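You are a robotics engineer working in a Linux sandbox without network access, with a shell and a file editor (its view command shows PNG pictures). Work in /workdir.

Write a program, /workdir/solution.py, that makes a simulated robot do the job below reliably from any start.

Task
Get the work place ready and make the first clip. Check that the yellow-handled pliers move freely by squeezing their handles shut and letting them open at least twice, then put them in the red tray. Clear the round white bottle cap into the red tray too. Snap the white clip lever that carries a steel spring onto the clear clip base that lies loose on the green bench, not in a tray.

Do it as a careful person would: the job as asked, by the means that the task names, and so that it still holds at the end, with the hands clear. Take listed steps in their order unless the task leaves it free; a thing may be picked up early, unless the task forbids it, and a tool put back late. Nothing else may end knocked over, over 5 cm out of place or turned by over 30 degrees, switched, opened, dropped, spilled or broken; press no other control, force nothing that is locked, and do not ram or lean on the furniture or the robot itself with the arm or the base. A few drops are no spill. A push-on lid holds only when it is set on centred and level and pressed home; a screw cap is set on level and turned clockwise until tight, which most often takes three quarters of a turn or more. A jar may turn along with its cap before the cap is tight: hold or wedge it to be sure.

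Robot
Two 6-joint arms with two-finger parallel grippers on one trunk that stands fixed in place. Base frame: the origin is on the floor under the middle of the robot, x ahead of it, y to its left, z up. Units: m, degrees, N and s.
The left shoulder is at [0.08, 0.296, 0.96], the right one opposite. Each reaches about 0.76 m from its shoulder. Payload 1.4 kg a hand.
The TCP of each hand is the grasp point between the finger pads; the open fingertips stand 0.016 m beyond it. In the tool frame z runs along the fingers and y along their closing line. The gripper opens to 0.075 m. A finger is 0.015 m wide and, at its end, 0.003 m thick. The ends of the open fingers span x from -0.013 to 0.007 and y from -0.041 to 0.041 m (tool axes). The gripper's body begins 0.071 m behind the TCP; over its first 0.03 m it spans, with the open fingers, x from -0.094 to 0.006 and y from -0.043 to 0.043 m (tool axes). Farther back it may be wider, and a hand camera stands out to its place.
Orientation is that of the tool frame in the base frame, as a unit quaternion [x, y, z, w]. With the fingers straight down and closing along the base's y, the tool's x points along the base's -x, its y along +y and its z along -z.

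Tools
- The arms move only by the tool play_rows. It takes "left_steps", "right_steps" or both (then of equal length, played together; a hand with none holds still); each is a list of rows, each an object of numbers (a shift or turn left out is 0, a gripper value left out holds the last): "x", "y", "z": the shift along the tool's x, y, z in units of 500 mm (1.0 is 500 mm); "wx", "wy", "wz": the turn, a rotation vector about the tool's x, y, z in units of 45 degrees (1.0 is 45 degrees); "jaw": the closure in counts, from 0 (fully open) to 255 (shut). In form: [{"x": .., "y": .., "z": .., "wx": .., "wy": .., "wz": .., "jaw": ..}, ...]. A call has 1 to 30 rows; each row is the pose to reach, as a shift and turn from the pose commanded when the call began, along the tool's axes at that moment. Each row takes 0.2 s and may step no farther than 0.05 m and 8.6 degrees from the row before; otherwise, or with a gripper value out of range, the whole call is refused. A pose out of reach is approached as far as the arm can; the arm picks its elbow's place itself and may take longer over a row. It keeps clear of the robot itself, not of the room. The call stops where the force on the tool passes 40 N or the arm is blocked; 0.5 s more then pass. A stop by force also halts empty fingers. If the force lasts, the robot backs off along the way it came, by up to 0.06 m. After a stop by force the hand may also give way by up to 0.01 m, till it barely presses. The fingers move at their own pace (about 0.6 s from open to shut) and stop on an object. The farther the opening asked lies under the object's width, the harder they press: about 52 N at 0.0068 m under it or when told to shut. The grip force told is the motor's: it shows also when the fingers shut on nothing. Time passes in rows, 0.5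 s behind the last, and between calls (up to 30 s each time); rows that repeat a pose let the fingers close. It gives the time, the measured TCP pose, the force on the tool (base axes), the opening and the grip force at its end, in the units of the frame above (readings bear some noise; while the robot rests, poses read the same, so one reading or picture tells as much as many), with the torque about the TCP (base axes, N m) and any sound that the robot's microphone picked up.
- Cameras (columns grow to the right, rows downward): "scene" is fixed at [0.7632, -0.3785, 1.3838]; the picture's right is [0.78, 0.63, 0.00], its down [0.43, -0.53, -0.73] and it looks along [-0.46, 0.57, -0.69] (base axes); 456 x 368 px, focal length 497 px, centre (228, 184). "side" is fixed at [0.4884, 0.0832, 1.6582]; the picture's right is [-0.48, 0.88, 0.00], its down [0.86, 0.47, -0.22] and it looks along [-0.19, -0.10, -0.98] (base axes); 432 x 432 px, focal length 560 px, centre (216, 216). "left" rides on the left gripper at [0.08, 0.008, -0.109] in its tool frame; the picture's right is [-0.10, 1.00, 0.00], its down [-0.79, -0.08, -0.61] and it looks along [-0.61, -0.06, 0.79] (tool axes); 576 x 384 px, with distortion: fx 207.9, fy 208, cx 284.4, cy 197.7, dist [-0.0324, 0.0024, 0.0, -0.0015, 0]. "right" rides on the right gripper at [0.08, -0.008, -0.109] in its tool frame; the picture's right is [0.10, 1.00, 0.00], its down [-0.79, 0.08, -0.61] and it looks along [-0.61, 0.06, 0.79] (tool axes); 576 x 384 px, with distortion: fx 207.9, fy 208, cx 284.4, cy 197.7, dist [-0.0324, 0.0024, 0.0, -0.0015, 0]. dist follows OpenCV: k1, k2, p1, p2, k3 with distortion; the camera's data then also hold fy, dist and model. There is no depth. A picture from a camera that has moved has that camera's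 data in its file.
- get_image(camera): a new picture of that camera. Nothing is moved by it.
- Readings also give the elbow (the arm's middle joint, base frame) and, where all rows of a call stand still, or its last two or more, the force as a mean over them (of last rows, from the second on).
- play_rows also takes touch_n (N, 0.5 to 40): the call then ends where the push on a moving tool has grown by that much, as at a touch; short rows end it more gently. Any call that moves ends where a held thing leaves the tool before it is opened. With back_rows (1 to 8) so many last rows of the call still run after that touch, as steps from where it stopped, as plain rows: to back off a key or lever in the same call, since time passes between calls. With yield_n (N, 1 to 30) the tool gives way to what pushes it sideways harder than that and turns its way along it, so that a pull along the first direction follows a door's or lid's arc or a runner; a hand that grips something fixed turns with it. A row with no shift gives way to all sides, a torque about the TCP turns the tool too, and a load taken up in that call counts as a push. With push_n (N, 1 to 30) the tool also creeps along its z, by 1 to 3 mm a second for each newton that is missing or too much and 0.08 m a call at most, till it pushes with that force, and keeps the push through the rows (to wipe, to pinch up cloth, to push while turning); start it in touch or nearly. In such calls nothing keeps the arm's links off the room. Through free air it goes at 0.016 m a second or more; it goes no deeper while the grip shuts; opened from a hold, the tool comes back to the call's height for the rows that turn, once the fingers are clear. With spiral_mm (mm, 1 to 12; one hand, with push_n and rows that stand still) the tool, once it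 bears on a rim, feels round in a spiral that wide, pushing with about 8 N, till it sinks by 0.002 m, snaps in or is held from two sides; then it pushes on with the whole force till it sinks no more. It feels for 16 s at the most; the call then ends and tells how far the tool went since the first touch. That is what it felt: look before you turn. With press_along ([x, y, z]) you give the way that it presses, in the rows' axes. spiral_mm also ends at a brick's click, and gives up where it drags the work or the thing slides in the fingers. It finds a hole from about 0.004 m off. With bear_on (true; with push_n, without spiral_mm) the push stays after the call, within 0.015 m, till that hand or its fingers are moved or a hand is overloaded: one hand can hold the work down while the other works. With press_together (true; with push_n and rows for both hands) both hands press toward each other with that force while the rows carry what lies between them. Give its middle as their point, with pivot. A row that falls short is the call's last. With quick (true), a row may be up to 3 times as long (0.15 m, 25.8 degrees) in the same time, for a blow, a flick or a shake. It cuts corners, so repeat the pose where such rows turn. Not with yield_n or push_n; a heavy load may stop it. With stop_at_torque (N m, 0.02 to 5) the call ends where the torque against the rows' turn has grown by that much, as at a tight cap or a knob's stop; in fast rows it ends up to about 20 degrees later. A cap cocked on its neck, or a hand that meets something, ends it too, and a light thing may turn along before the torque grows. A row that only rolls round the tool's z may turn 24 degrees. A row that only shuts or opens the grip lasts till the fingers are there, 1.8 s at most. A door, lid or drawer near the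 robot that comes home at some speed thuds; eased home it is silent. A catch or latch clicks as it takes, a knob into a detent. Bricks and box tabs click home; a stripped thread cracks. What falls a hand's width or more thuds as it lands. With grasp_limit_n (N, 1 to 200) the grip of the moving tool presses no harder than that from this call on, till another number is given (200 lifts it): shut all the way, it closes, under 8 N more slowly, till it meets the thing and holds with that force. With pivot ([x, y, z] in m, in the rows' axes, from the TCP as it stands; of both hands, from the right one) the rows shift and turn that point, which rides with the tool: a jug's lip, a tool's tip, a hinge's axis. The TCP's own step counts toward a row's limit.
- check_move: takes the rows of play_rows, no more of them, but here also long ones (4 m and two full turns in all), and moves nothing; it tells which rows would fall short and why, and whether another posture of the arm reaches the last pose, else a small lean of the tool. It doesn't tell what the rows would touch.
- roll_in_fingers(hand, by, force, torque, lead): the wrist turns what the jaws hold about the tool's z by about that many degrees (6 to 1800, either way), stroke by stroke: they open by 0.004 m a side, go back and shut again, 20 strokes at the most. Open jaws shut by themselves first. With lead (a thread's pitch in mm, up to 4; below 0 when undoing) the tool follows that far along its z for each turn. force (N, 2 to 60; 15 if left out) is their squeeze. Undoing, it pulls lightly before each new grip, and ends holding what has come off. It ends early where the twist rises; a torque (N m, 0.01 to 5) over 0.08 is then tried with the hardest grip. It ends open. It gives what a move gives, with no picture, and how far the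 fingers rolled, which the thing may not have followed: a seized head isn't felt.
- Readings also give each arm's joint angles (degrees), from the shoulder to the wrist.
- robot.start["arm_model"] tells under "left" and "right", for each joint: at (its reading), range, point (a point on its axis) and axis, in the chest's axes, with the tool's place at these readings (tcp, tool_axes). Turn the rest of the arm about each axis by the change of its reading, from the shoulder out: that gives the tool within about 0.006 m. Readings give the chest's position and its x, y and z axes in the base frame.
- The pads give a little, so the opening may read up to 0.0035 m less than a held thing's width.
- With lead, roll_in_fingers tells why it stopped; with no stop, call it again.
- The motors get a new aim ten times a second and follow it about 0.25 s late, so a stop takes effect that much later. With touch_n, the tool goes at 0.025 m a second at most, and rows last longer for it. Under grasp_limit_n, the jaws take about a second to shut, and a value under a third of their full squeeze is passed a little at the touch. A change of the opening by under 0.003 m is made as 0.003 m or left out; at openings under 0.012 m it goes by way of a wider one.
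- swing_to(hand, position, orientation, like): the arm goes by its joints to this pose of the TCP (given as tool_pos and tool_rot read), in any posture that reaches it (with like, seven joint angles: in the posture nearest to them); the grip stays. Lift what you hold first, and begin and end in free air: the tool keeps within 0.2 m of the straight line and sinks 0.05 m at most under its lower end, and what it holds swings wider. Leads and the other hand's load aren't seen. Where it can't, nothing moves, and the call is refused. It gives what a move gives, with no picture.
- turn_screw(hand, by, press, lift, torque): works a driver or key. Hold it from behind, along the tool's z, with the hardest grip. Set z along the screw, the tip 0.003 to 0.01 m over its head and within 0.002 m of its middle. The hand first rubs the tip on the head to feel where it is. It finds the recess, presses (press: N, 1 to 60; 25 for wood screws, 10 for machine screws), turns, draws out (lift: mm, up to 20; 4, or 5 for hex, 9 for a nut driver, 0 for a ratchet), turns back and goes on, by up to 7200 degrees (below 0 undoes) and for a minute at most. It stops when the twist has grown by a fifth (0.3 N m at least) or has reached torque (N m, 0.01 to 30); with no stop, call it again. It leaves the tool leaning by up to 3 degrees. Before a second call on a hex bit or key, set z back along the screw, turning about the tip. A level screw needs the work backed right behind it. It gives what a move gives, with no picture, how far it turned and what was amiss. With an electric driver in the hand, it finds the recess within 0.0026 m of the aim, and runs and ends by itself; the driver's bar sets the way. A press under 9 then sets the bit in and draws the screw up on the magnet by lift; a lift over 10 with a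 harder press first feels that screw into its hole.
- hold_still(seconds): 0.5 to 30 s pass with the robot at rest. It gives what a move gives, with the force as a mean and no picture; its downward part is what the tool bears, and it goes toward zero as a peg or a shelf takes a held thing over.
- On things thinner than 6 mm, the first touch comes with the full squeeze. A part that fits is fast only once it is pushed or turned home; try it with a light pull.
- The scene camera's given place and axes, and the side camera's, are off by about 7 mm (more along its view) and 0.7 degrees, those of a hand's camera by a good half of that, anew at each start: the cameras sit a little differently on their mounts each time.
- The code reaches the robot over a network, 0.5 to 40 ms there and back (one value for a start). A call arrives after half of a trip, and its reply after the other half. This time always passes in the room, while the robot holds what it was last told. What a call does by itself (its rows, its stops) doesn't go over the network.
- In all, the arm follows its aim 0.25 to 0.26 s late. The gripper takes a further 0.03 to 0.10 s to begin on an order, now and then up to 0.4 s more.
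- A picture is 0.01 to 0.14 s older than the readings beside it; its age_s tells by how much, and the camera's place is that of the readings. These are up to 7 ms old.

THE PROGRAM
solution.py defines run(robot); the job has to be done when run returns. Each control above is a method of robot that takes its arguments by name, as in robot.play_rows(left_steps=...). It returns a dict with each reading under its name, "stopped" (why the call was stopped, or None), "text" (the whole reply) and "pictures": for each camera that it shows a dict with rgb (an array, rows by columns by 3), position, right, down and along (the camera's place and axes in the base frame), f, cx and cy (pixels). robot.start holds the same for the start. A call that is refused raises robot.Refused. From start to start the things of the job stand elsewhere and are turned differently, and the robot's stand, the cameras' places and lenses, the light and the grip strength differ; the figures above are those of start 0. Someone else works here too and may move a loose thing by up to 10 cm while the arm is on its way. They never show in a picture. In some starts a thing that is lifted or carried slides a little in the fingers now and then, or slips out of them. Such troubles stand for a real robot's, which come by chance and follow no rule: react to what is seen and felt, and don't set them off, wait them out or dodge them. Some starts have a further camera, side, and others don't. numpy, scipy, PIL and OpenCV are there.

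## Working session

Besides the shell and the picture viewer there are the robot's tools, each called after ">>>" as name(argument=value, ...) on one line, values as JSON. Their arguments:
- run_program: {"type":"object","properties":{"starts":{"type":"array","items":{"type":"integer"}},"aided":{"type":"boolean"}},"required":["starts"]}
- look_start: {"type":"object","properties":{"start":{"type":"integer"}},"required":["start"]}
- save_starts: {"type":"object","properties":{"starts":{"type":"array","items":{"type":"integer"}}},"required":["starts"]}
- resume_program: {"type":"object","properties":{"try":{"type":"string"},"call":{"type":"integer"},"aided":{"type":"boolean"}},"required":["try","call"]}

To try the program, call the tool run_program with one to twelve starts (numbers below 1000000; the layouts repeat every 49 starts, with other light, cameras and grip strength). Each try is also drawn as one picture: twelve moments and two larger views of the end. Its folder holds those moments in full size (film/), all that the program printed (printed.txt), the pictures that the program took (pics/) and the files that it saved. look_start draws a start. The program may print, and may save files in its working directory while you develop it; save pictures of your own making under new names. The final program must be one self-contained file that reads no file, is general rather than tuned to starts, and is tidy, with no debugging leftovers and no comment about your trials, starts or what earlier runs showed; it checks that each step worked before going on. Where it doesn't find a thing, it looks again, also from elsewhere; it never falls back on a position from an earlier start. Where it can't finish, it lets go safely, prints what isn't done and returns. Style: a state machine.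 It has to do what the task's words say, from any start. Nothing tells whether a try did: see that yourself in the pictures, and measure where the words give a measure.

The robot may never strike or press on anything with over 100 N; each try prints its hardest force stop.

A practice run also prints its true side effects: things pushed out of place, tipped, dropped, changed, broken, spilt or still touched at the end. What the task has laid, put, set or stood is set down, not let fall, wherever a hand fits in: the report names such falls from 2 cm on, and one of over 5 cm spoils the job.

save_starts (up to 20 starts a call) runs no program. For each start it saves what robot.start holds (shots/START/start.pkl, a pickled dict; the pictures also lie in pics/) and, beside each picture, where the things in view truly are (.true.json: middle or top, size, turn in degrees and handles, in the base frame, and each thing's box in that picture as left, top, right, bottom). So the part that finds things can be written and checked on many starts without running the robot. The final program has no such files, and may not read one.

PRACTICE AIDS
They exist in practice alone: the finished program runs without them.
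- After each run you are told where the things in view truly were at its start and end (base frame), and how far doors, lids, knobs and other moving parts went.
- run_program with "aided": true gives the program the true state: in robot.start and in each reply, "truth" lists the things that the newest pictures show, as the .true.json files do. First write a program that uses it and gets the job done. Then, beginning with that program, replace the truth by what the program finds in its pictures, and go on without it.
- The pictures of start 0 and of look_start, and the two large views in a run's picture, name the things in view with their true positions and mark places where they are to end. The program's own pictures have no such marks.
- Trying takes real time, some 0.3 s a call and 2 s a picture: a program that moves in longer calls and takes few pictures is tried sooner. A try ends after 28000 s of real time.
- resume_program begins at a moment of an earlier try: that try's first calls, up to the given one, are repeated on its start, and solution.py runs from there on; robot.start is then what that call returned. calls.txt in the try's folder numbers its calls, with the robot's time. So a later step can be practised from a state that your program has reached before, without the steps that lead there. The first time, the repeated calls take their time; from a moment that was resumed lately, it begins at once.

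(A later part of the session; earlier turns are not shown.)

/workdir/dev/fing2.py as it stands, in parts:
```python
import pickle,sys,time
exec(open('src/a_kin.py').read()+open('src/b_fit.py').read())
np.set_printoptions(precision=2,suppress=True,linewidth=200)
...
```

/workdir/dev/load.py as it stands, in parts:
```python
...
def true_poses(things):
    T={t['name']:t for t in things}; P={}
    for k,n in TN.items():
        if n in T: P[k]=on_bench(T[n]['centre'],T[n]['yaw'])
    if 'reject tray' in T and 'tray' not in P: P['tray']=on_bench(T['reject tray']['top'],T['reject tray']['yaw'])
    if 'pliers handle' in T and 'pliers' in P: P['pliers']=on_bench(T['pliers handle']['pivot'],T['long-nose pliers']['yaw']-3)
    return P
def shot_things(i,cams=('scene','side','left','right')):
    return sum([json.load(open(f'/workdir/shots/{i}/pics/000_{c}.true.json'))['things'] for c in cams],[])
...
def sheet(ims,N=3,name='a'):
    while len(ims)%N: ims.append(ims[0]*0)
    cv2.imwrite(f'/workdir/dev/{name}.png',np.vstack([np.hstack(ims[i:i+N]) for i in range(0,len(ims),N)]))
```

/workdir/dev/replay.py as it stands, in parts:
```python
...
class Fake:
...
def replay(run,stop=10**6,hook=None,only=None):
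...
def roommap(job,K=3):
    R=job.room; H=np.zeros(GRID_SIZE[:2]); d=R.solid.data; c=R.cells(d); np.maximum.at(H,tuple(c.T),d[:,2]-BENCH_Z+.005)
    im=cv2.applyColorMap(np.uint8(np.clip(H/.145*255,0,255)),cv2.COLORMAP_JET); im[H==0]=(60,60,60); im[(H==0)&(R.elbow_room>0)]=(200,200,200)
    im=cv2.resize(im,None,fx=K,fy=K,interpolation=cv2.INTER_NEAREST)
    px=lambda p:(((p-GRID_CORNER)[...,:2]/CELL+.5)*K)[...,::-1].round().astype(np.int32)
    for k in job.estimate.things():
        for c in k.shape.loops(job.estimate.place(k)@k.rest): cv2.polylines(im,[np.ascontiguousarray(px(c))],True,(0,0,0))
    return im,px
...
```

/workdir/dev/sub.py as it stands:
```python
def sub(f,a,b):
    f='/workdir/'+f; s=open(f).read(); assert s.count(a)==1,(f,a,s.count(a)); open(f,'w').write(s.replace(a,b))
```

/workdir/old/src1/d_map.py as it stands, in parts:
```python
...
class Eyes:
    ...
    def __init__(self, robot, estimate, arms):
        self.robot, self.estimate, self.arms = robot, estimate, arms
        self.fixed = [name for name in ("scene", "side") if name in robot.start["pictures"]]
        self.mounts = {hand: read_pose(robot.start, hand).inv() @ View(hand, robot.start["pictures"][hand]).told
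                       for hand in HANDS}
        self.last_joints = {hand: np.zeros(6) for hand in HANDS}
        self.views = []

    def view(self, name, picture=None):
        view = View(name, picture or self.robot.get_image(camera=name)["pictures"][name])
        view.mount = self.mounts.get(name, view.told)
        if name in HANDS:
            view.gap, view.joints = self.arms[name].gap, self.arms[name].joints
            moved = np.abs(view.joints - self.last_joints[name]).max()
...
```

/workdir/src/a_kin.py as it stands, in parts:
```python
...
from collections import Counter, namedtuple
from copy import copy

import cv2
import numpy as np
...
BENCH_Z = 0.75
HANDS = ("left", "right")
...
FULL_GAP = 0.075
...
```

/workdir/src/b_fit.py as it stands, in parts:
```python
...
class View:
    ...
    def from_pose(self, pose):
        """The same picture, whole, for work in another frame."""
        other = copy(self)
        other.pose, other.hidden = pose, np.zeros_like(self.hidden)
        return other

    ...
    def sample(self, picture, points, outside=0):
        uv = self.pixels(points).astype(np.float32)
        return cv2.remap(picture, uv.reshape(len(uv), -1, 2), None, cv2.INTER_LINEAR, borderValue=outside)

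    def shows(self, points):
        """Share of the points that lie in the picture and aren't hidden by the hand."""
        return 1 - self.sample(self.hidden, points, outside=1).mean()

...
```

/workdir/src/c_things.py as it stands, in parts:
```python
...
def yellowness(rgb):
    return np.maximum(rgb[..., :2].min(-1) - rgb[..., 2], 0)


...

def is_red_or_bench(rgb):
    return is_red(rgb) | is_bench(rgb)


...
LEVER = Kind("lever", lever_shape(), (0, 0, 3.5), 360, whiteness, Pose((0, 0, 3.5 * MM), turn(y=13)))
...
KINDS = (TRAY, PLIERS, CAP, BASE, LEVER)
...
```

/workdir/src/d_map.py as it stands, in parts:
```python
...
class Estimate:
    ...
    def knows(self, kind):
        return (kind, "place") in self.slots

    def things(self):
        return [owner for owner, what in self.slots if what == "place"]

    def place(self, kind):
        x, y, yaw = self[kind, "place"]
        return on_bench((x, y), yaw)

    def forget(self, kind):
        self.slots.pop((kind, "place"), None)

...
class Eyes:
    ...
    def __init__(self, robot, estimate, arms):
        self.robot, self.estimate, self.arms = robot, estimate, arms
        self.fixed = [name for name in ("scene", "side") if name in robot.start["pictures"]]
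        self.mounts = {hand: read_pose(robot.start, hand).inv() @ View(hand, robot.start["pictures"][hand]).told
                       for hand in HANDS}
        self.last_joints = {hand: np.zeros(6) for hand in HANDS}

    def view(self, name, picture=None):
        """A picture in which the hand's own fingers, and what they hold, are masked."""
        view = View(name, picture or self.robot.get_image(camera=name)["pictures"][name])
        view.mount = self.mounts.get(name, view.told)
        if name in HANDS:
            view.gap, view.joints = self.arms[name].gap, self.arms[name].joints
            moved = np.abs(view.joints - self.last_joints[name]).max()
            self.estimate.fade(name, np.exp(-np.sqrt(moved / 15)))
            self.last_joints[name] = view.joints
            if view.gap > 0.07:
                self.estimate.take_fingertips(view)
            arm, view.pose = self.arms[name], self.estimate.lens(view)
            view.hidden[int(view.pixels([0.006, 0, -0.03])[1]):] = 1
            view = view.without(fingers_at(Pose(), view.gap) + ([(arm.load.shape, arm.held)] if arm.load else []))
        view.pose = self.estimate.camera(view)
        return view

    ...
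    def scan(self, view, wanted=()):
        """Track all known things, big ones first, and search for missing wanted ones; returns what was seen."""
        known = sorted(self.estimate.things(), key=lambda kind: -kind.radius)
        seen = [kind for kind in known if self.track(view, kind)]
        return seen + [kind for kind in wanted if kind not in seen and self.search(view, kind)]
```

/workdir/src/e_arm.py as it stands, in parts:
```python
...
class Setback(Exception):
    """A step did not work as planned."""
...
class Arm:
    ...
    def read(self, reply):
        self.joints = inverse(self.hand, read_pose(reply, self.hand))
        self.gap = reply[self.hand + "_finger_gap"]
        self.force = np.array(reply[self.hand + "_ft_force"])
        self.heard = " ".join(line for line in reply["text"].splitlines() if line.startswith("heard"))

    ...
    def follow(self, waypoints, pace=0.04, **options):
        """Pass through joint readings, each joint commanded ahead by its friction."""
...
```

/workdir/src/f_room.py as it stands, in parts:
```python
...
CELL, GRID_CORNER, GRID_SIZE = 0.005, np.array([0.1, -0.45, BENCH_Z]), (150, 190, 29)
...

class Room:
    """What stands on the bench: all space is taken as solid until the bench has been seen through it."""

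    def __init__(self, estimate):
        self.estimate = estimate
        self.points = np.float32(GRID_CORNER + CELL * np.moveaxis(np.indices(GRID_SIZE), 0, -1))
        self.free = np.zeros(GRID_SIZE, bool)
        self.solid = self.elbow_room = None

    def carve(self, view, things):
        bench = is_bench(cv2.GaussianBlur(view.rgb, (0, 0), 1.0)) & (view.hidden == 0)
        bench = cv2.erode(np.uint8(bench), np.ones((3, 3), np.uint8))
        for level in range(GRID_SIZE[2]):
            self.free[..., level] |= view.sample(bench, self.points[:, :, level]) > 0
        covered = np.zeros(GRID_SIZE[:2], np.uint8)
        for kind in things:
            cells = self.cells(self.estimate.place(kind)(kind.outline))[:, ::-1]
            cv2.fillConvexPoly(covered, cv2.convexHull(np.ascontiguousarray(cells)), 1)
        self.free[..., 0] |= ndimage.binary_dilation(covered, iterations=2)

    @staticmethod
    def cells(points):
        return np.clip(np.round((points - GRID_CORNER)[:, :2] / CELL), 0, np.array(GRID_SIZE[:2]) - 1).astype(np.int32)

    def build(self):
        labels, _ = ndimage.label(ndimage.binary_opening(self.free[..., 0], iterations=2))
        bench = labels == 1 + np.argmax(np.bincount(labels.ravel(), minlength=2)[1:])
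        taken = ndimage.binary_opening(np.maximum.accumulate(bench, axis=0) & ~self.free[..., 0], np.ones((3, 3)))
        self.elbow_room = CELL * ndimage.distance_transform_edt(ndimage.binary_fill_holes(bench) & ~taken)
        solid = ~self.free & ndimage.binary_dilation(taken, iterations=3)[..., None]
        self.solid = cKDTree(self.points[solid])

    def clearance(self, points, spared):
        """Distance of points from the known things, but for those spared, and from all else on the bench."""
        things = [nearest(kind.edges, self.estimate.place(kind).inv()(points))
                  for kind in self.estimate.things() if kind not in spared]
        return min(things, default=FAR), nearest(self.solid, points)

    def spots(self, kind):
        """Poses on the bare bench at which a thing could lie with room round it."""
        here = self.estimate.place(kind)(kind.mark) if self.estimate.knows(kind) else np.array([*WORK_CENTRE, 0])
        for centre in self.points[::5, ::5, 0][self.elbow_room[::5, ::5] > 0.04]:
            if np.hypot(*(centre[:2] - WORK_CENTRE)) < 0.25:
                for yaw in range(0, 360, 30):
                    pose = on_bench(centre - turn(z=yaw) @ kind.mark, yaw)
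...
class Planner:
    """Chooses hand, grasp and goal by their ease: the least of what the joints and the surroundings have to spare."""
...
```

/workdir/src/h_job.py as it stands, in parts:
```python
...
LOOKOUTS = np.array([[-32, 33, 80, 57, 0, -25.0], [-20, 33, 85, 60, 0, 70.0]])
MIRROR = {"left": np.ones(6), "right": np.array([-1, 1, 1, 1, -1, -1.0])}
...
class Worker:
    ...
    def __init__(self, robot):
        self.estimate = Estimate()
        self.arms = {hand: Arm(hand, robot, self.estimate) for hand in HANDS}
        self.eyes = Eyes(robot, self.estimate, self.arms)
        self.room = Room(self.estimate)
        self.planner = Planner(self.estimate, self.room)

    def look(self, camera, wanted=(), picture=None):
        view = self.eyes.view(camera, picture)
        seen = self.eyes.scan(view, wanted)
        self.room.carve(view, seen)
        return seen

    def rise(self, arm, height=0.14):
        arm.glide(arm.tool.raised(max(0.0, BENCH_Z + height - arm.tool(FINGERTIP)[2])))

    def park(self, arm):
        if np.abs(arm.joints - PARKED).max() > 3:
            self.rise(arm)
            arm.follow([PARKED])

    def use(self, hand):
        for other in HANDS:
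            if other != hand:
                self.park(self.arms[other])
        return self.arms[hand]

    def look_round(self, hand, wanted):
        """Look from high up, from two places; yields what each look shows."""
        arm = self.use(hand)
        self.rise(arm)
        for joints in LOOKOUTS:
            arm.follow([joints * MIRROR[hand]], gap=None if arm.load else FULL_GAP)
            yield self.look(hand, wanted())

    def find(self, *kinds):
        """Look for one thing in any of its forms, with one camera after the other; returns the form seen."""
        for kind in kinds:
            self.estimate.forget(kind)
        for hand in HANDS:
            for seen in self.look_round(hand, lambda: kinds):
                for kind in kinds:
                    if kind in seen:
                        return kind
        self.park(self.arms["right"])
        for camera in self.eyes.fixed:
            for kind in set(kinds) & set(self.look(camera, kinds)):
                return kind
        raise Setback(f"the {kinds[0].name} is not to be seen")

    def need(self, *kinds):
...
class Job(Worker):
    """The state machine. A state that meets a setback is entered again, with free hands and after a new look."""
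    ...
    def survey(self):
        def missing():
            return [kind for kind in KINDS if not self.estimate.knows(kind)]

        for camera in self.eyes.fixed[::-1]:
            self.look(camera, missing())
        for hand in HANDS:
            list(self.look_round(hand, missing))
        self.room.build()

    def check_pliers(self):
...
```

View /workdir/start0/pics/000_scene.png

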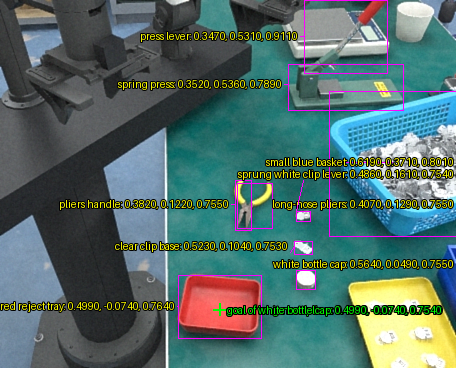

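```bash
cd /workdir; for r in 036_start0 036_start1 036_start2 037_start14 037_start4 037_start5 037_start6 037_start7; do echo "== $r"; grep -v -E "^\[[0-9]+\]  " runs/$r/dbg.txt | cut -c1-150 | head -42; done | head -230
```

```text
== 036_start0
[16] survey 8s ['tray [-0. -5.] 0', 'pliers [-10.  -9.] -3', 'cap [ 1. -4.] 0', 'base [ 0. -5.] -0', 'lever [ 1. -5.] -0']
[16] choose pliers left ease 11.8 face 0 lean 10 bank 0
[38] reached pliers miss [ 0.32 -0.22 -0.2 ] q [-26.  33. 111.  26.  -8. -39.]
[50] confirmed pliers [-13.  -8.] -3 true z,tilt 755.0 0
[50] choose pliers right ease 7.8 face 180 lean 20 bank -8 goal [502. -84.] 41
[67] reached pliers miss [ 0.04  0.02 -0.16] q [48. 58. 65. 42. 17. 64.]
Setback in putting the pliers in the tray: the fingers missed the pliers
[77] found pliers [-2. 12.] -5 True
[77] choose pliers right ease 10.6 face 180 lean 20 bank 0 goal [504. -83.] 42
[100] reached pliers miss [-0.08  0.04 -0.42] q [ 50.  53.  76.  37. -12. -41.]
[103] took pliers gap 16.0 held [-0.65  0.   19.61]
[122] set down pliers
[125] confirmed pliers [-5. 12.] -5 true z,tilt 772.0 15
[125] relay 1.8s cap left ease 3.0 face 150 lean 28 bank 0 goal [475.  25.] 30
[125] choose cap left ease 2.6 face 150 lean 28 bank 0 goal [477. -71.] 20
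[152] reached cap miss  q [-27.  58.  68.  24.  -2.  -3.]
[155] took cap gap 27.8 held [ 1.79  0.   19.5 ]
Setback in putting the cap in the tray: the tray is not where it was
[165] set down cap
[165] relay 1.8s cap left ease 3.6 face 60 lean 15 bank 0 goal [450.   0.] 0
[165] choose cap right ease 3.6 face 120 lean -0 bank 0 goal [467. -76.] 40
[196] reached cap miss  q [ 32.  61.  60.  60.   1. -91.]
[199] took cap gap 27.8 held [-0.07  0.   17.62]
Setback in putting the cap in the tray: the tray is not where it was
[210] set down cap
[210] relay 1.8s cap left ease 3.6 face 0 lean 15 bank 0 goal [425. -25.] 150
[210] choose cap right ease 3.6 face 0 lean -0 bank 0 goal [467. -77.] 160
[233] reached cap miss  q [ 32.  58.  67.  57.   2. -60.]
[236] took cap gap 28.0 held [ 0.08  0.   17.19]
Setback in putting the cap in the tray: the tray is not where it was
[255] set down cap
[255] relay 1.7s cap left ease 3.6 face 0 lean 15 bank 0 goal [450.   0.] 30
[255] choose cap right ease 3.6 face 0 lean -0 bank 0 goal [467. -77.] 160
[287] reached cap miss  q [ 32.  61.  61.  59.   2. -91.]
[290] took cap gap 27.5 held [-1.18  0.   17.8 ]
Setback in putting the cap in the tray: the tray is not where it was
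[306] set down cap
[306] relay 2.0s cap left ease 3.6 face 0 lean 15 bank 0 goal [450.   0.] 30
[306] choose cap right ease 3.6 face 0 lean -0 bank 0 goal [467. -77.] 160
[332] reached cap miss  q [ 32.  61.  60.  59.   2. -91.]
[335] took cap gap 27.8 held [-0.33  0.   17.41]
Setback in putting the cap in the tray: the tray is not where it was
== 036_start1
[16] survey 8s ['tray [-1. -2.] 0', 'pliers [  8. -10.] -2', 'cap [-0. -3.] 0', 'base [-1. -2.] -0', 'lever [-1. -3.] 0']
[16] choose pliers left ease 11.8 face 0 lean 10 bank 0
Setback in checking the pliers: the pliers is not where it was
[40] found pliers [  4. -10.] -5 True
[40] choose pliers left ease 11.8 face 0 lean 10 bank 0
[61] reached pliers miss [-0.05 -0.23 -0.15] q [-31.  25. 126.  25.  11.  75.]
[73] confirmed pliers [  2. -10.] -3 true z,tilt 755.0 0
[73] choose pliers right ease 10.2 face 0 lean 30 bank 0 goal [442. -72.] -124
Setback in putting the pliers in the tray: the pliers is not where it was
[101] found pliers [  3. -11.] -5 True
[101] choose pliers right ease 10.2 face 0 lean 30 bank 0 goal [444. -72.] -124
[118] reached pliers miss [0.34 0.34 0.2 ] q [59. 59. 67. 25. -4. -8.]
[121] took pliers gap 16.2 held [ 4.55  0.   18.68]
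Setback in putting the pliers in the tray: the tray is not where it was
[140] set down pliers
[140] choose pliers right ease 11.0 face 0 lean 20 bank 0 goal [444. -72.] -124
[155] reached pliers miss [-0.05  0.56 -0.23] q [ 42.  54.  74.  38. -12. -42.]
[158] took pliers gap 15.9 held [ 3.07  0.   18.38]
Setback in putting the pliers in the tray: the tray is not where it was
[171] set down pliers
[171] choose pliers right ease 11.0 face 0 lean 20 bank 0 goal [445. -72.] -124
[188] reached pliers miss [-0.29 -0.06 -0.47] q [ 42.  55.  73.  40. -13. -44.]
[191] took pliers gap 16.2 held [ 2.66  0.   18.25]
Setback in putting the pliers in the tray: the tray is not where it was
[205] set down pliers
[205] choose pliers right ease 11.0 face 0 lean 20 bank 0 goal [445. -71.] -124
[224] reached pliers miss [-0.44 -0.11 -0.25] q [ 42.  54.  74.  40. -14. -48.]
[227] took pliers gap 15.9 held [ 2.62  0.   18.51]
Setback in putting the pliers in the tray: the tray is not where it was
[243] set down pliers
[243] choose pliers right ease 11.0 face 0 lean 20 bank 0 goal [446. -71.] -124
[265] reached pliers miss [-0.28  0.25 -0.25] q [ 42.  53.  75.  38. -12. -43.]
[268] took pliers gap 15.9 held [ 2.81  0.   18.44]
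Setback in putting the pliers in the tray: the tray is not where it was
[284] set down pliers
[284] choose cap right ease 9.6 face -120 lean 38 bank 0 goal [447. -83.] 60
[329] reached cap miss  q [18. 60. 67. 22. 25. 35.]
[332] took cap gap 27.8 held [ 3.64  0.   20.21]
[348] set down cap
[351] confirmed cap [-0. -2.] 0 true z,tilt 759.0 0
[351] choose lever left ease 8.1 face 0 lean 18 bank 0
[351] relay 1.0s base left ease 8.5 face 180 lean 10 bank 8 goal [475. 100.] -90
== 036_start2
[16] survey 9s ['tray [-2. -3.] 0', 'pliers [ 1. 10.] -3', 'cap [-0. -4.] 0', 'base [-1. -3.] 0', 'lever [ 0. -3.] -0']
[16] choose pliers left ease 11.8 face 180 lean 10 bank 0
[38] reached pliers miss [-0.45  0.03 -0.39] q [-34.  52.  77.  43.   4.  32.]
[50] confirmed pliers [ 2. 10.] -3 true z,tilt 755.0 0
[50] choose pliers right ease 11.8 face 180 lean 10 bank 0 goal [ 449. -136.] 118
[66] reached pliers miss [-0.41 -0.69  0.01] q [ 45.  52.  76.  43.  -6. -48.]
[69] took pliers gap 16.1 held [-1.96  0.   18.91]
[87] set down pliers
[90] confirmed pliers [-14.  -4.] -3 true z,tilt 770.0 15
[90] relay 2.1s cap right ease 2.4 face -120 lean 38 bank 0 goal [ 550. -100.] -90
[90] choose cap right ease 1.2 face -150 lean 28 bank 0 goal [ 485. -144.] 0
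[110] reached cap miss  q [21. 65. 55. 30.  5.  6.]
[113] took cap gap 27.8 held [ 2.1   0.   19.14]
[126] set down cap
[129] confirmed cap [-0. -4.] 0 true z,tilt 759.0 0
[129] choose lever left ease 12.0 face 0 lean 18 bank 0
[129] relay 1.2s base right ease 11.0 face 180 lean 10 bank 0 goal [400.   0.] 30
[145] reached base miss [-0.34  0.19 -0.2 ] q [34. 59. 63. 57. 11. 97.]
[148] took base gap 13.6 held [-3.09  0.   18.94]
[161] set down base
[164] confirmed base [-1. -1.] 1 true z,tilt 753.0 0
[164] choose base left ease 12.0 face 0 lean 5 bank 0
[186] reached lever miss [-0.7  -0.01 -0.34] q [-24.  45.  90.  40.  15.  69.]
[189] took lever gap 16.8 held [ 5.21  0.   14.59]
[195] behind gap 16.8 held [ 4.17 -0.26 14.62] q [ -45.   50.   79.   53.   -7. -102.] T [-1. -0.  9.] 2 3|0
[260] behind gap 16.8 held [ 3.21 -0.27 14.69] q [ -45.   50.   79.   53.   -7. -103.] T [-2. -1.  9.] 1 3|0
The job is done.
== 037_start14
[16] survey 11s ['tray [-1. -2.] 0', 'pliers [-12.  -6.] -3', 'base [-133.  239.] 78', 'lever [-1. -3.] -0', 'cap [-0. -3.] 0']
[16] choose pliers left ease 11.8 face 0 lean 10 bank 0
[40] reached pliers miss [-0.07 -0.19  0.27] q [-24.  42.  96.  33.  -7. -42.]
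[52] confirmed pliers [-13.  -4.] -2 true z,tilt 755.0 0
[52] choose pliers left ease 8.6 face 0 lean 10 bank 8 goal [432. -70.] 27
[71] reached pliers miss [-0.33  0.28 -0.11] q [-31.  45.  90.  30.   1. -32.]
[74] took pliers gap 16.1 held [ 2.5   0.   19.95]
[90] set down pliers
[93] confirmed pliers [-6. 10.] -4 true z,tilt 772.0 15
[93] choose cap right ease 4.2 face 150 lean 28 bank 0 goal [410. -53.] 0
[113] reached cap miss  q [ 25.  57.  69.  37. -22. -53.]
[116] took cap gap 28.1 held [ 2.42  0.   19.51]
[127] set down cap
[130] confirmed cap [-2. -3.] 0 true z,tilt 759.0 0
[130] relay 1.8s lever left ease 10.2 face 0 lean 30 bank 0 goal [550. 175.] 180
[160] reached lever miss [-0.07  0.57 -0.23] q [-15.  58.  70.  22.   8.  13.]
[163] took lever gap 17.3 held [ 2.95  0.   15.06]
[172] set down lever
[175] confirmed lever [-2. -1.] -1 true z,tilt 754.0 13
[175] choose lever left ease 12.0 face 0 lean 18 bank 0
[175] relay 1.1s base left ease 9.6 face 0 lean 38 bank 0 goal [425.  50.] 60
[192] reached base miss [0.7  0.11 0.09] q [-33.  57.  75.  10.   6.   8.]
[195] took base gap 13.6 held [ 6.73  0.   17.17]
[202] set down base
[205] confirmed base [-2. -1.] 1 true z,tilt 753.0 0
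[205] choose base left ease 12.0 face 0 lean 5 bank 0
[223] reached lever miss [ 0.09 -0.16  0.24] q [-14.  56.  70.  35.   4.  15.]
[226] took lever gap 16.3 held [ 6.09  0.   14.91]
[233] behind gap 16.3 held [ 4.92  0.17 15.01] q [-39.  48.  82.  48.  -5. -81.] T [-1.  1.  6.] -1 5|0
The job is done.
== 037_start4
[16] survey 11s ['tray [-6. -5.] 0', 'pliers [ -8. -15.] -3', 'cap [-5. -5.] 0', 'base [-5. -6.] -1', 'lever [-3. -4.] -1']
[16] choose pliers left ease 11.8 face 0 lean 10 bank 0
Setback in checking the pliers: the pliers is not where it was
[25] found pliers [ -8. -15.] -3 True
[25] choose pliers left ease 11.8 face 0 lean 10 bank 0
[50] reached pliers miss [ 0.47 -0.25  0.05] q [-25.  35. 109.  25.   3.  15.]
[62] confirmed pliers [-10. -15.] -3 true z,tilt 755.0 0
[62] choose pliers right ease 6.4 face 0 lean 38 bank 6 goal [ 501. -103.] 173
[79] reached pliers miss [-0.36  0.23 -0.05] q [ 55.  58.  70.  22. -29. -60.]
[82] took pliers gap 16.3 held [ 5.34  0.   20.  ]
[97] set down pliers
[100] confirmed pliers [-11. -18.] -5 true z,tilt 772.0 15
[100] choose cap right ease 4.7 face -120 lean 28 bank 0 goal [ 509. -132.] 60
[131] reached cap miss  q [33. 64. 56. 31. 14. 21.]
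[134] took cap gap 27.8 held [ 1.55  0.   20.08]
[155] set down cap
[158] confirmed cap [-9. -8.] 0 true z,tilt 759.0 0
[158] choose lever left ease 12.0 face 0 lean 18 bank 0
[158] relay 0.9s base none
Setback in snapping the lever onto the base: the base cannot be reached
[158] choose lever left ease 12.0 face 0 lean 18 bank 0
[158] relay 0.9s base none
Setback in snapping the lever onto the base: the base cannot be reached
[158] choose lever left ease 12.0 face 0 lean 18 bank 0
[158] relay 1.0s base none
Setback in snapping the lever onto the base: the base cannot be reached
[158] choose lever left ease 12.0 face 0 lean 18 bank 0
[158] relay 1.0s base none
Setback in snapping the lever onto the base: the base cannot be reached
[158] choose lever left ease 12.0 face 0 lean 18 bank 0
[158] relay 1.0s base none
Setback in snapping the lever onto the base: the base cannot be reached
[158] choose lever left ease 12.0 face 0 lean 18 bank 0
[158] relay 1.1s base none
Setback in snapping the lever onto the base: the base cannot be reached
Not done: snapping the lever onto the base
== 037_start5
[16] survey 11s ['tray [-2.  0.] 0', 'pliers [12.  3.] -5', 'cap [-1.  1.] 0', 'lever [-3. -0.] 1', 'base [-3. -0.] -0']
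[16] choose pliers right ease 11.8 face 0 lean 10 bank 0
[29] reached pliers miss [-0.31 -0.88 -0.44] q [29. 43. 94. 40. 12. 74.]
[41] confirmed pliers [11.  2.] -3 true z,tilt 755.0 0
[41] choose pliers right ease 9.6 face 180 lean 10 bank 0 goal [ 586. -166.] 50
[58] reached pliers miss [ 0.05 -0.07 -0.  ] q [  33.   46.   89.   47.   -8. -108.]
[61] took pliers gap 16.3 held [-1.37  0.   18.83]
[76] set down pliers
[79] confirmed pliers [-7.  7.] -3 true z,tilt 771.0 16
[79] relay 3.0s cap right ease 1.7 face -150 lean 38 bank 0 goal [600. -50.] 0
Setback in putting the cap in the tray: the cap is not where it was
[90] found cap [ 1. -1.] 0 True
[90] relay 3.0s cap right ease 1.7 face -150 lean 38 bank 0 goal [600. -50.] 0
Setback in putting the cap in the tray: the cap is not where it was
[103] found cap [ 1. -1.] 0 True
[103] relay 2.8s cap right ease 1.4 face -150 lean 38 bank 0 goal [600. -50.] 0
Setback in putting the cap in the tray: the cap is not where it was
[116] found cap [-1. -1.] 0 True
[116] relay 2.9s cap right ease 1.8 face -150 lean 38 bank 0 goal [600. -50.] 0
Setback in putting the cap in the tray: the cap is not where it was
[129] found cap [-0. -1.] 0 True
[129] relay 2.7s cap right ease 1.7 face -150 lean 38 bank 0 goal [600. -50.] 0
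Setback in putting the cap in the tray: the cap is not where it was
[142] found cap [-1. -1.] 0 True
[142] relay 2.8s cap right ease 1.7 face -150 lean 38 bank 0 goal [600. -50.] 0
Setback in putting the cap in the tray: the cap is not where it was
[148] choose lever left ease 12.0 face 0 lean 18 bank 0
[148] choose base left ease 12.0 face 0 lean 5 bank 0
[164] reached lever miss [-0.09  0.22 -0.11] q [-24.  42.  96.  34.  15.  74.]
[167] took lever gap 14.3 held [ 6.1   0.   14.53]
[174] behind gap 14.3 held [ 7.1   0.23 14.44] q [-30.  33. 109.  33.  -7. -57.] T [-1.  1.  8.] -2 2|0
[256] behind gap 14.2 held [ 6.48  0.18 14.35] q [-30.  34. 109.  33.  -7. -56.] T [-0.  2.  7.] -2 6|0
Not done: putting the cap in the tray
== 037_start6
[16] survey 10s ['tray [-3. -2.] 0', 'pliers [  7. -12.] -3', 'cap [-2. -4.] 0', 'base [-1. -4.] 0', 'lever [-1. -2.] -0']
[16] choose pliers right ease 11.8 face 0 lean 10 bank 0
[32] reached pliers miss [ 0.24 -0.65 -0.49] q [36. 43. 93. 29.  4. 10.]
[44] confirmed pliers [  0. -14.] -3 true z,tilt 755.0 0
[44] choose pliers right ease 10.2 face 0 lean 30 bank 0 goal [ 560. -204.] 158
[61] reached pliers miss [-0.17 -0.24  0.23] q [ 36.  38. 106.   0.   8.  10.]
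[64] took pliers gap 16.4 held [ 3.86  0.   19.11]
[86] set down pliers
[89] confirmed pliers [-16. -18.] -4 true z,tilt 772.0 15
[89] relay 2.6s cap right ease 3.7 face -150 lean 38 bank 0 goal [ 575. -125.] 0
Setback in putting the cap in the tray: the cap is not where it was
[112] found cap [-11.  -7.] 0 True
[112] relay 2.7s cap right ease 3.7 face -150 lean 38 bank 0 goal [ 575. -125.] 0
```

```bash
cd /workdir; cat dev/rec.py; du -sh runs; df -h /workdir | tail -1; ls runs/037_start5; ls dev/seat
```

```text
import pickle, time
np.set_printoptions(precision=2,suppress=True,linewidth=200)
class Rec:
    """records all calls"""
    def __init__(s,robot):
        s.r=robot; s.start=robot.start; s.Refused=robot.Refused; s.n=0; s.t0=time.time(); s.f=open('log.pkl','wb'); pickle.dump(('start',{},robot.start),s.f); s.truth={}; s.note(robot.start)
    def note(s,r):
        for t in r.get('truth',[]): s.truth[t['name']]=t
    def __getattr__(s,n):
        def f(**k):
            if time.time()-s.t0>globals().get('WALL',1380): raise RuntimeError('wall limit')
            try: r=getattr(s.r,n)(**k)
            except s.Refused as e:
                s.n+=1; pickle.dump((n,k,{'refused':str(e)}),s.f); raise
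            s.n+=1; pickle.dump((n,k,r),s.f); s.note(r)
            snd=[l for l in r.get('text','').split('\n') if 'sound' in l.lower() or 'microph' in l.lower() or 'out of reach' in l]
            if r.get('stopped') or snd: print('   [call %d]'%s.n,r.get('stopped'),[l[:150] for l in snd])
            return r
        return f
    def save(s): s.f.close()
    def tp(s,n):
        t=s.truth[{'tray':'red reject tray','pliers':'long-nose pliers','cap':'white bottle cap','base':'clear clip base','lever':'sprung white clip lever'}[n]]
        return np.array(t['centre'])*1000,t['yaw'],t['tilt']
2.4G	runs
/dev/vda        252G  4.0G   78G   5% /
calls.txt
dbg.txt
film
film.png
log.pkl
pics
printed.txt
solution.py
036_start0.pkl
036_start1.pkl
036_start2.pkl
037_start14.pkl
037_start5.pkl
037_start6.pkl
037_start7.pkl
037_start8.pkl
```

```bash
cd /workdir; cat > dev/t.py <<'E'
exec(open('/workdir/dev/load.py').read())
T={}
for t in shot_things(4): T.setdefault(t['name'],[]).append(t)
for n,ts in T.items():
    t=ts[0]; print(n,len(ts),{k:v for k,v in t.items() if k not in('name','box')})
E
python3 dev/t.py | cut -c1-260
```

```text
pliers handle 4 {'centre': [0.395, 0.034, 0.755], 'handles': [[0.37, 0.025, 0.755]], 'moves': 'turns', 'axis': [0.0, 0.0, -1.0], 'pivot': [0.417, 0.042, 0.755], 'now': -0.0, 'shut_open': [0.0, 18.0]}
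long-nose pliers 4 {'centre': [0.404, 0.058, 0.755], 'size': [0.12, 0.047, 0.01], 'yaw': 172.0, 'tilt': 0, 'foot_top_z': [0.75, 0.76]}
reject tray 4 {'top': [0.507, -0.107, 0.754], 'size': [0.096, 0.071], 'yaw': -14.0}
white bottle cap 4 {'centre': [0.54, 0.039, 0.755], 'size': [0.029, 0.028, 0.011], 'yaw': -61.0, 'tilt': 0, 'foot_top_z': [0.75, 0.761]}
clear clip base 4 {'centre': [0.642, 0.005, 0.753], 'size': [0.031, 0.014, 0.007], 'yaw': 54.0, 'tilt': 0, 'foot_top_z': [0.75, 0.757]}
sprung white clip lever 4 {'centre': [0.486, 0.161, 0.754], 'size': [0.022, 0.018, 0.002], 'yaw': -135.0, 'tilt': 13, 'foot_top_z': [0.75, 0.757]}
red reject tray 4 {'centre': [0.507, -0.107, 0.764], 'size': [0.11, 0.085, 0.028], 'yaw': -14.0, 'tilt': 0, 'foot_top_z': [0.75, 0.778]}
press lever 4 {'centre': [0.347, 0.531, 0.911], 'handles': [[0.381, 0.564, 0.976]], 'moves': 'turns', 'axis': [-0.71, 0.71, 0.0], 'pivot': [0.29, 0.474, 0.812], 'now': -0.0, 'shut_open': [0.0, 42.0]}
clip thumb lever 4 {'centre': [0.672, 0.073, 0.758], 'moves': 'turns', 'axis': [0.36, -0.93, 0.0], 'pivot': [0.673, 0.074, 0.757], 'now': -0.0, 'shut_open': [0.0, 8.0]}
small blue basket 4 {'centre': [0.619, 0.371, 0.801], 'size': [0.25, 0.33, 0.102], 'yaw': 151.0, 'tilt': 0, 'foot_top_z': [0.75, 0.851]}
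spring press 4 {'centre': [0.352, 0.536, 0.789], 'size': [0.09, 0.245, 0.078], 'yaw': 135.0, 'tilt': 0, 'foot_top_z': [0.75, 0.828]}
```

```bash
cd /workdir; cat > dev/t.py <<'E'
exec(open('/workdir/dev/load.py').read())
for i in range(49):
    T={t['name']:t for t in shot_things(i)}
    P=true_poses(shot_things(i))
    b=T.get('small blue basket',{})
    print(i,b.get('centre'),b.get('yaw'),' '.join('%s %d,%d,%d'%(k[0],*(p.pos[:2]*1000),p.yaw) for k,p in P.items()))
E
python3 dev/t.py | cut -c1-260
```

```text
0 [0.619, 0.371, 0.801] 151.0 t 499,-74,-147 p 402,110,115 c 564,49,147 b 523,104,178 l 486,161,-135
1 [0.583, 0.407, 0.801] 151.0 t 455,-76,-132 p 351,177,-128 c 588,-65,-29 b 544,105,-119 l 451,197,-135
2 [0.583, 0.336, 0.801] 151.0 t 457,-128,126 p 387,37,-3 c 607,-81,-144 b 474,-31,133 l 451,126,-135
3 [0.548, 0.371, 0.801] 151.0 t 491,-26,-140 p 343,166,-112 c 576,-99,-50 b 419,57,157 l 416,161,-135
4 [0.619, 0.371, 0.801] 151.0 t 507,-107,-14 p 417,42,169 c 540,39,-61 b 642,5,54 l 486,161,-135
5 [0.583, 0.336, 0.801] 151.0 t 595,-167,57 p 413,-60,-74 c 644,-80,-136 b 385,147,89 l 451,126,-135
6 [0.548, 0.301, 0.801] 151.0 t 564,-206,151 p 445,-24,-133 c 596,-91,-43 b 511,16,58 l 416,90,-135
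7 [0.619, 0.371, 0.801] 151.0 t 532,-86,78 p 356,35,-43 c 590,49,-42 b 471,84,-139 l 486,161,-135
8 None None t 499,-189,70 p 402,46,-162 c 566,-66,-48 b 546,38,155 l 416,161,-135
9 [0.583, 0.336, 0.801] 151.0 t 515,-115,-48 p 396,-25,82 c 641,-88,46 b 502,37,-132 l 451,126,-135
10 [0.583, 0.336, 0.801] 151.0 t 481,-88,-48 p 370,58,149 c 616,-63,-118 b 492,11,-35 l 451,126,-135
11 [0.583, 0.265, 0.801] 151.0 t 453,-167,-141 p 323,-62,12 c 562,-114,66 b 385,20,-179 l 451,55,-135
12 [0.548, 0.301, 0.801] 151.0 t 510,-87,-106 p 370,18,-34 c 559,-177,159 b 444,22,159 l 416,90,-135
13 [0.654, 0.336, 0.801] 151.0 t 513,-103,-127 p 441,43,-64 c 575,36,6 b 557,103,79 l 522,126,-135
14 None None t 432,-61,20 p 454,97,112 c 550,-108,-66 b 557,-7,156 l 608,170,-180
15 [0.548, 0.301, 0.801] 151.0 t 420,-154,-95 p 376,38,-64 c 609,-135,54 b 529,-67,-179 l 416,90,-135
16 None None p 478,-29,136 c 542,-84,-39 b 601,67,-73 l 522,126,-135 t 661,-177,16
17 [0.548, 0.301, 0.801] 151.0 t 439,-124,-75 p 346,-43,170 c 585,-105,-146 b 386,65,39 l 416,90,-135
18 [0.548, 0.371, 0.801] 151.0 t 505,-150,-109 p 378,19,97 c 558,1,-121 b 406,192,-63 l 416,161,-135
19 None None t 596,-86,123 p 390,92,11 c 628,3,-43 b 584,50,17 l 486,161,-135
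20 [0.548, 0.371, 0.801] 151.0 t 503,-116,52 p 311,87,-66 c 480,66,-168 b 399,138,64 l 416,161,-135
21 [0.583, 0.336, 0.801] 151.0 t 506,-204,-47 p 351,-49,144 c 561,-15,148 b 491,-67,-180 l 451,126,-135
22 [0.619, 0.371, 0.801] 151.0 t 615,-139,-35 p 448,-36,2 c 554,51,-88 b 455,87,145 l 486,161,-135
23 [0.583, 0.336, 0.801] 151.0 t 581,-188,40 p 504,-71,-54 c 570,-50,35 b 385,105,21 l 451,126,-135
24 [0.619, 0.371, 0.801] 151.0 t 547,-134,138 p 433,-25,-135 c 470,81,-114 b 441,165,-165 l 486,161,-135
25 [0.583, 0.407, 0.801] 151.0 t 520,-95,34 p 441,62,179 c 585,0,99 b 547,37,-169 l 451,197,-135
26 [0.583, 0.265, 0.801] 151.0 t 506,-208,-63 p 406,-85,-92 c 635,-136,-22 b 508,-46,-37 l 451,55,-135
27 [0.583, 0.336, 0.801] 151.0 t 617,-106,-134 p 367,-16,-26 c 484,-92,94 b 397,134,-136 l 451,126,-135
28 [0.583, 0.336, 0.801] 151.0 t 609,-114,-33 p 412,-45,-1 c 569,2,-132 b 426,148,-158 l 451,126,-135
29 [0.583, 0.336, 0.801] 151.0 t 600,-161,-36 p 439,-92,150 c 552,-54,-132 b 512,33,-72 l 451,126,-135
30 [0.583, 0.336, 0.801] 151.0 t 524,-197,100 p 348,-49,31 c 646,-80,75 b 435,160,143 l 451,126,-135
31 [0.619, 0.371, 0.801] 151.0 t 555,-108,-23 p 435,17,156 c 680,-37,-179 b 519,153,174 l 486,161,-135
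32 [0.619, 0.301, 0.801] 151.0 t 590,-183,-34 p 449,-104,5 c 605,-40,55 b 451,44,40 l 486,90,-135
33 [0.583, 0.336, 0.801] 151.0 t 547,-62,132 p 446,41,13 c 626,-121,-33 b 396,147,-86 l 451,126,-135
34 [0.654, 0.336, 0.801] 151.0 t 583,-144,-36 p 382,-3,70 c 489,-38,-119 b 536,43,-139 l 522,126,-135
35 [0.583, 0.407, 0.801] 151.0 t 462,-81,-114 p 457,45,-141 c 588,33,-97 b 389,202,111 l 451,197,-135
36 [0.548, 0.371, 0.801] 151.0 t 414,-112,-35 p 336,38,121 c 523,37,-77 b 447,71,-65 l 416,161,-135
37 [0.619, 0.301, 0.801] 151.0 t 532,-178,178 p 394,-52,38 c 636,-59,38 b 464,27,139 l 486,90,-135
38 [0.548, 0.371, 0.801] 151.0 t 466,-110,104 p 289,40,-35 c 416,30,31 b 509,22,90 l 416,161,-135
39 [0.619, 0.301, 0.801] 151.0 t 581,-219,-173 p 426,-51,47 c 551,42,91 b 434,116,-70 l 486,90,-135
40 [0.583, 0.265, 0.801] 151.0 t 593,-204,-118 p 421,-105,-152 c 442,-177,-32 b 473,-33,31 l 451,55,-135
41 None None t 470,-134,48 p 414,50,-155 c 564,-56,-160 b 481,10,-48 l 451,126,-135
42 [0.548, 0.371, 0.801] 151.0 t 406,-76,-152 p 372,121,-125 c 413,69,-150 b 502,8,-148 l 416,161,-135
43 [0.583, 0.265, 0.801] 151.0 t 573,-262,109 p 448,-57,-88 c 596,-100,107 b 485,17,34 l 451,55,-135
44 None None t 409,-148,-21 p 363,104,-90 c 526,95,147 b 560,21,-114 l 558,120,-180
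45 [0.583, 0.336, 0.801] 151.0 t 571,-153,132 p 371,-8,-126 c 671,-91,-135 b 500,85,104 l 451,126,-135
46 [0.583, 0.336, 0.801] 151.0 t 476,-165,61 p 399,-8,-115 c 630,-71,-98 b 390,135,-151 l 451,126,-135
47 [0.583, 0.336, 0.801] 151.0 t 535,-95,82 p 366,41,-112 c 489,3,67 b 514,87,-179 l 451,126,-135
48 [0.548, 0.301, 0.801] 151.0 t 508,-219,122 p 376,-21,-147 c 560,-103,-138 b 504,-5,34 l 416,90,-135
```

```bash
cd /workdir; cat > dev/t.py <<'E'
exec(open('/workdir/dev/sub.py').read())
s=open('/workdir/src/f_room.py').read()
a=s.index('class Room:'); b=s.index('    def clearance(')
s=s[:a]+'''class Room:
    """What stands on the bench: all space is taken as solid until the bench or a tray has been seen through it."""

    def __init__(self, estimate, views):
        self.estimate = estimate
        self.points = np.float32(GRID_CORNER + CELL * np.moveaxis(np.indices(GRID_SIZE), 0, -1))
        free = np.logical_or.reduce([self.seen_through(view) for view in views])
        free[..., 0] |= self.under_things()
        labels, _ = ndimage.label(ndimage.binary_opening(free[..., 0], iterations=2))
        bench = labels == 1 + np.argmax(np.bincount(labels.ravel(), minlength=2)[1:])
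        taken = ndimage.binary_opening(np.maximum.accumulate(bench, axis=0) & ~free[..., 0], np.ones((3, 3)))
        self.elbow_room = CELL * ndimage.distance_transform_edt(ndimage.binary_fill_holes(bench) & ~taken)
        overhang = CELL * ndimage.distance_transform_edt(~taken)[..., None]
        self.solid = cKDTree(self.points[~free & (overhang <= 0.012 + 0.3 * (self.points[..., 2] - BENCH_Z))])

    def seen_through(self, view):
        rgb, view = cv2.GaussianBlur(view.rgb, (0, 0), 1.0), view.from_pose(self.estimate.camera(view), whole=False)
        free, shown = np.zeros(GRID_SIZE, bool), np.zeros(rgb.shape[:2], bool)
        for colour, top in ((is_bench, 0.0), (is_yellow, 0.024), (is_red, 0.034)):
            shown |= colour(rgb) & (view.hidden == 0)
            mask = cv2.erode(np.uint8(shown), np.ones((3, 3), np.uint8))
            for level in range(round(top / CELL), GRID_SIZE[2]):
                free[..., level] = view.sample(mask, self.points[:, :, level]) > 0
        return free

    def under_things(self):
        covered = np.zeros(GRID_SIZE[:2], np.uint8)
        for kind in self.estimate.things():
            cells = self.cells(self.estimate.place(kind)(kind.outline))[:, ::-1]
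            cv2.fillConvexPoly(covered, cv2.convexHull(np.ascontiguousarray(cells)), 1)
        return ndimage.binary_dilation(covered, iterations=2)

    @staticmethod
    def cells(points):
        return np.clip(np.round((points - GRID_CORNER)[:, :2] / CELL), 0, np.array(GRID_SIZE[:2]) - 1).astype(np.int32)

'''+s[b:]
s=s.replace("        rgb, view = cv2.GaussianBlur(view.rgb, (0, 0), 1.0), view.from_pose(self.estimate.camera(view), whole=False)\n","        rgb, view.pose = cv2.GaussianBlur(view.rgb, (0, 0), 1.0), self.estimate.camera(view)\n")
open('/workdir/src/f_room.py','w').write(s)
sub('src/c_things.py','''def is_red_or_bench(rgb):''','''def is_yellow(rgb):
    return yellowness(rgb) > 0.3 * rgb[..., 0] + 10


def is_red_or_bench(rgb):''')
sub('src/h_job.py','''        self.room = Room(self.estimate)
        self.planner = Planner(self.estimate, self.room)

    def look(self, camera, wanted=(), picture=None):
        view = self.eyes.view(camera, picture)
        seen = self.eyes.scan(view, wanted)
        self.room.carve(view, seen)
        return seen
''','''        self.room = self.planner = None

    def look(self, camera, wanted=()):
        return self.eyes.scan(self.eyes.view(camera), wanted)
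''')
sub('src/h_job.py','''    def look_round(self, hand, wanted):
        """Look from high up, from two places; yields what each look shows."""
        arm = self.use(hand)
        self.rise(arm)
        for joints in LOOKOUTS:
            arm.follow([joints * MIRROR[hand]], gap=None if arm.load else FULL_GAP)
            yield self.look(hand, wanted())

    def find(self, *kinds):
        """Look for one thing in any of its forms, with one camera after the other; returns the form seen."""
        for kind in kinds:
            self.estimate.forget(kind)
        for hand in HANDS:
            for seen in self.look_round(hand, lambda: kinds):
                for kind in kinds:
                    if kind in seen:
                        return kind
        self.park(self.arms["right"])
        for camera in self.eyes.fixed:
            for kind in set(kinds) & set(self.look(camera, kinds)):
                return kind
        raise Setback(f"the {kinds[0].name} is not to be seen")
''','''    def fixed_views(self):
        return (self.eyes.view(camera) for camera in self.eyes.fixed)

    def hand_views(self):
        """Pictures from high up, from two places for each hand."""
        for hand in HANDS:
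            arm = self.use(hand)
            self.rise(arm)
            for joints in LOOKOUTS:
                arm.follow([joints * MIRROR[hand]], gap=None if arm.load else FULL_GAP)
                yield self.eyes.view(hand)
        self.park(arm)

    def find(self, *kinds):
        """Look for one thing in any of its forms, with one camera after the other; returns the form seen."""
        for kind in kinds:
            self.estimate.forget(kind)
        for view in chain(self.hand_views(), self.fixed_views()):
            seen = self.eyes.scan(view, kinds)
            for kind in kinds:
                if kind in seen:
                    return kind
        raise Setback(f"the {kinds[0].name} is not to be seen")
''')
sub('src/h_job.py','''        def missing():
            return [kind for kind in KINDS if not self.estimate.knows(kind)]

        for camera in self.eyes.fixed[::-1]:
            self.look(camera, missing())
        for hand in HANDS:
            list(self.look_round(hand, missing))
        self.room.build()
''','''        views = []
        for view in chain(self.fixed_views(), self.hand_views()):
            self.eyes.scan(view, [kind for kind in KINDS if not self.estimate.knows(kind)])
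            views.append(view)
        self.room = Room(self.estimate, views)
        self.planner = Planner(self.estimate, self.room)
''')
sub('src/d_map.py','("scene", "side") if name in','("side", "scene") if name in')
sub('src/d_map.py','''    def view(self, name, picture=None):''','''    def view(self, name):''')
sub('src/d_map.py','''picture or self.robot''','''self.robot''')
sub('src/a_kin.py','from copy import copy\n','from copy import copy\nfrom itertools import chain\n')
E
python3 dev/t.py; cat > dev/t.py <<'E'
exec(open('/workdir/dev/replay.py').read())
ims=[]
for run in ('037_start4','037_start8','036_start0','037_start14'):
    FK=Fake(run,20); FK.job=job=Job(FK); job.park=lambda a,p=job.park:(p(a) if FK.i<14 else None)
    job.survey()
    ims.append(roommap(job)[0][:,:,:]); 
    pickle.dump((job.room.solid.data,job.room.elbow_room,job.estimate.place(LEVER).pos),open('/workdir/dev/room_%s.pkl'%run,'wb'))
sheet(ims,2)
E
python3 dev/t.py
```

```text
(no output)
```

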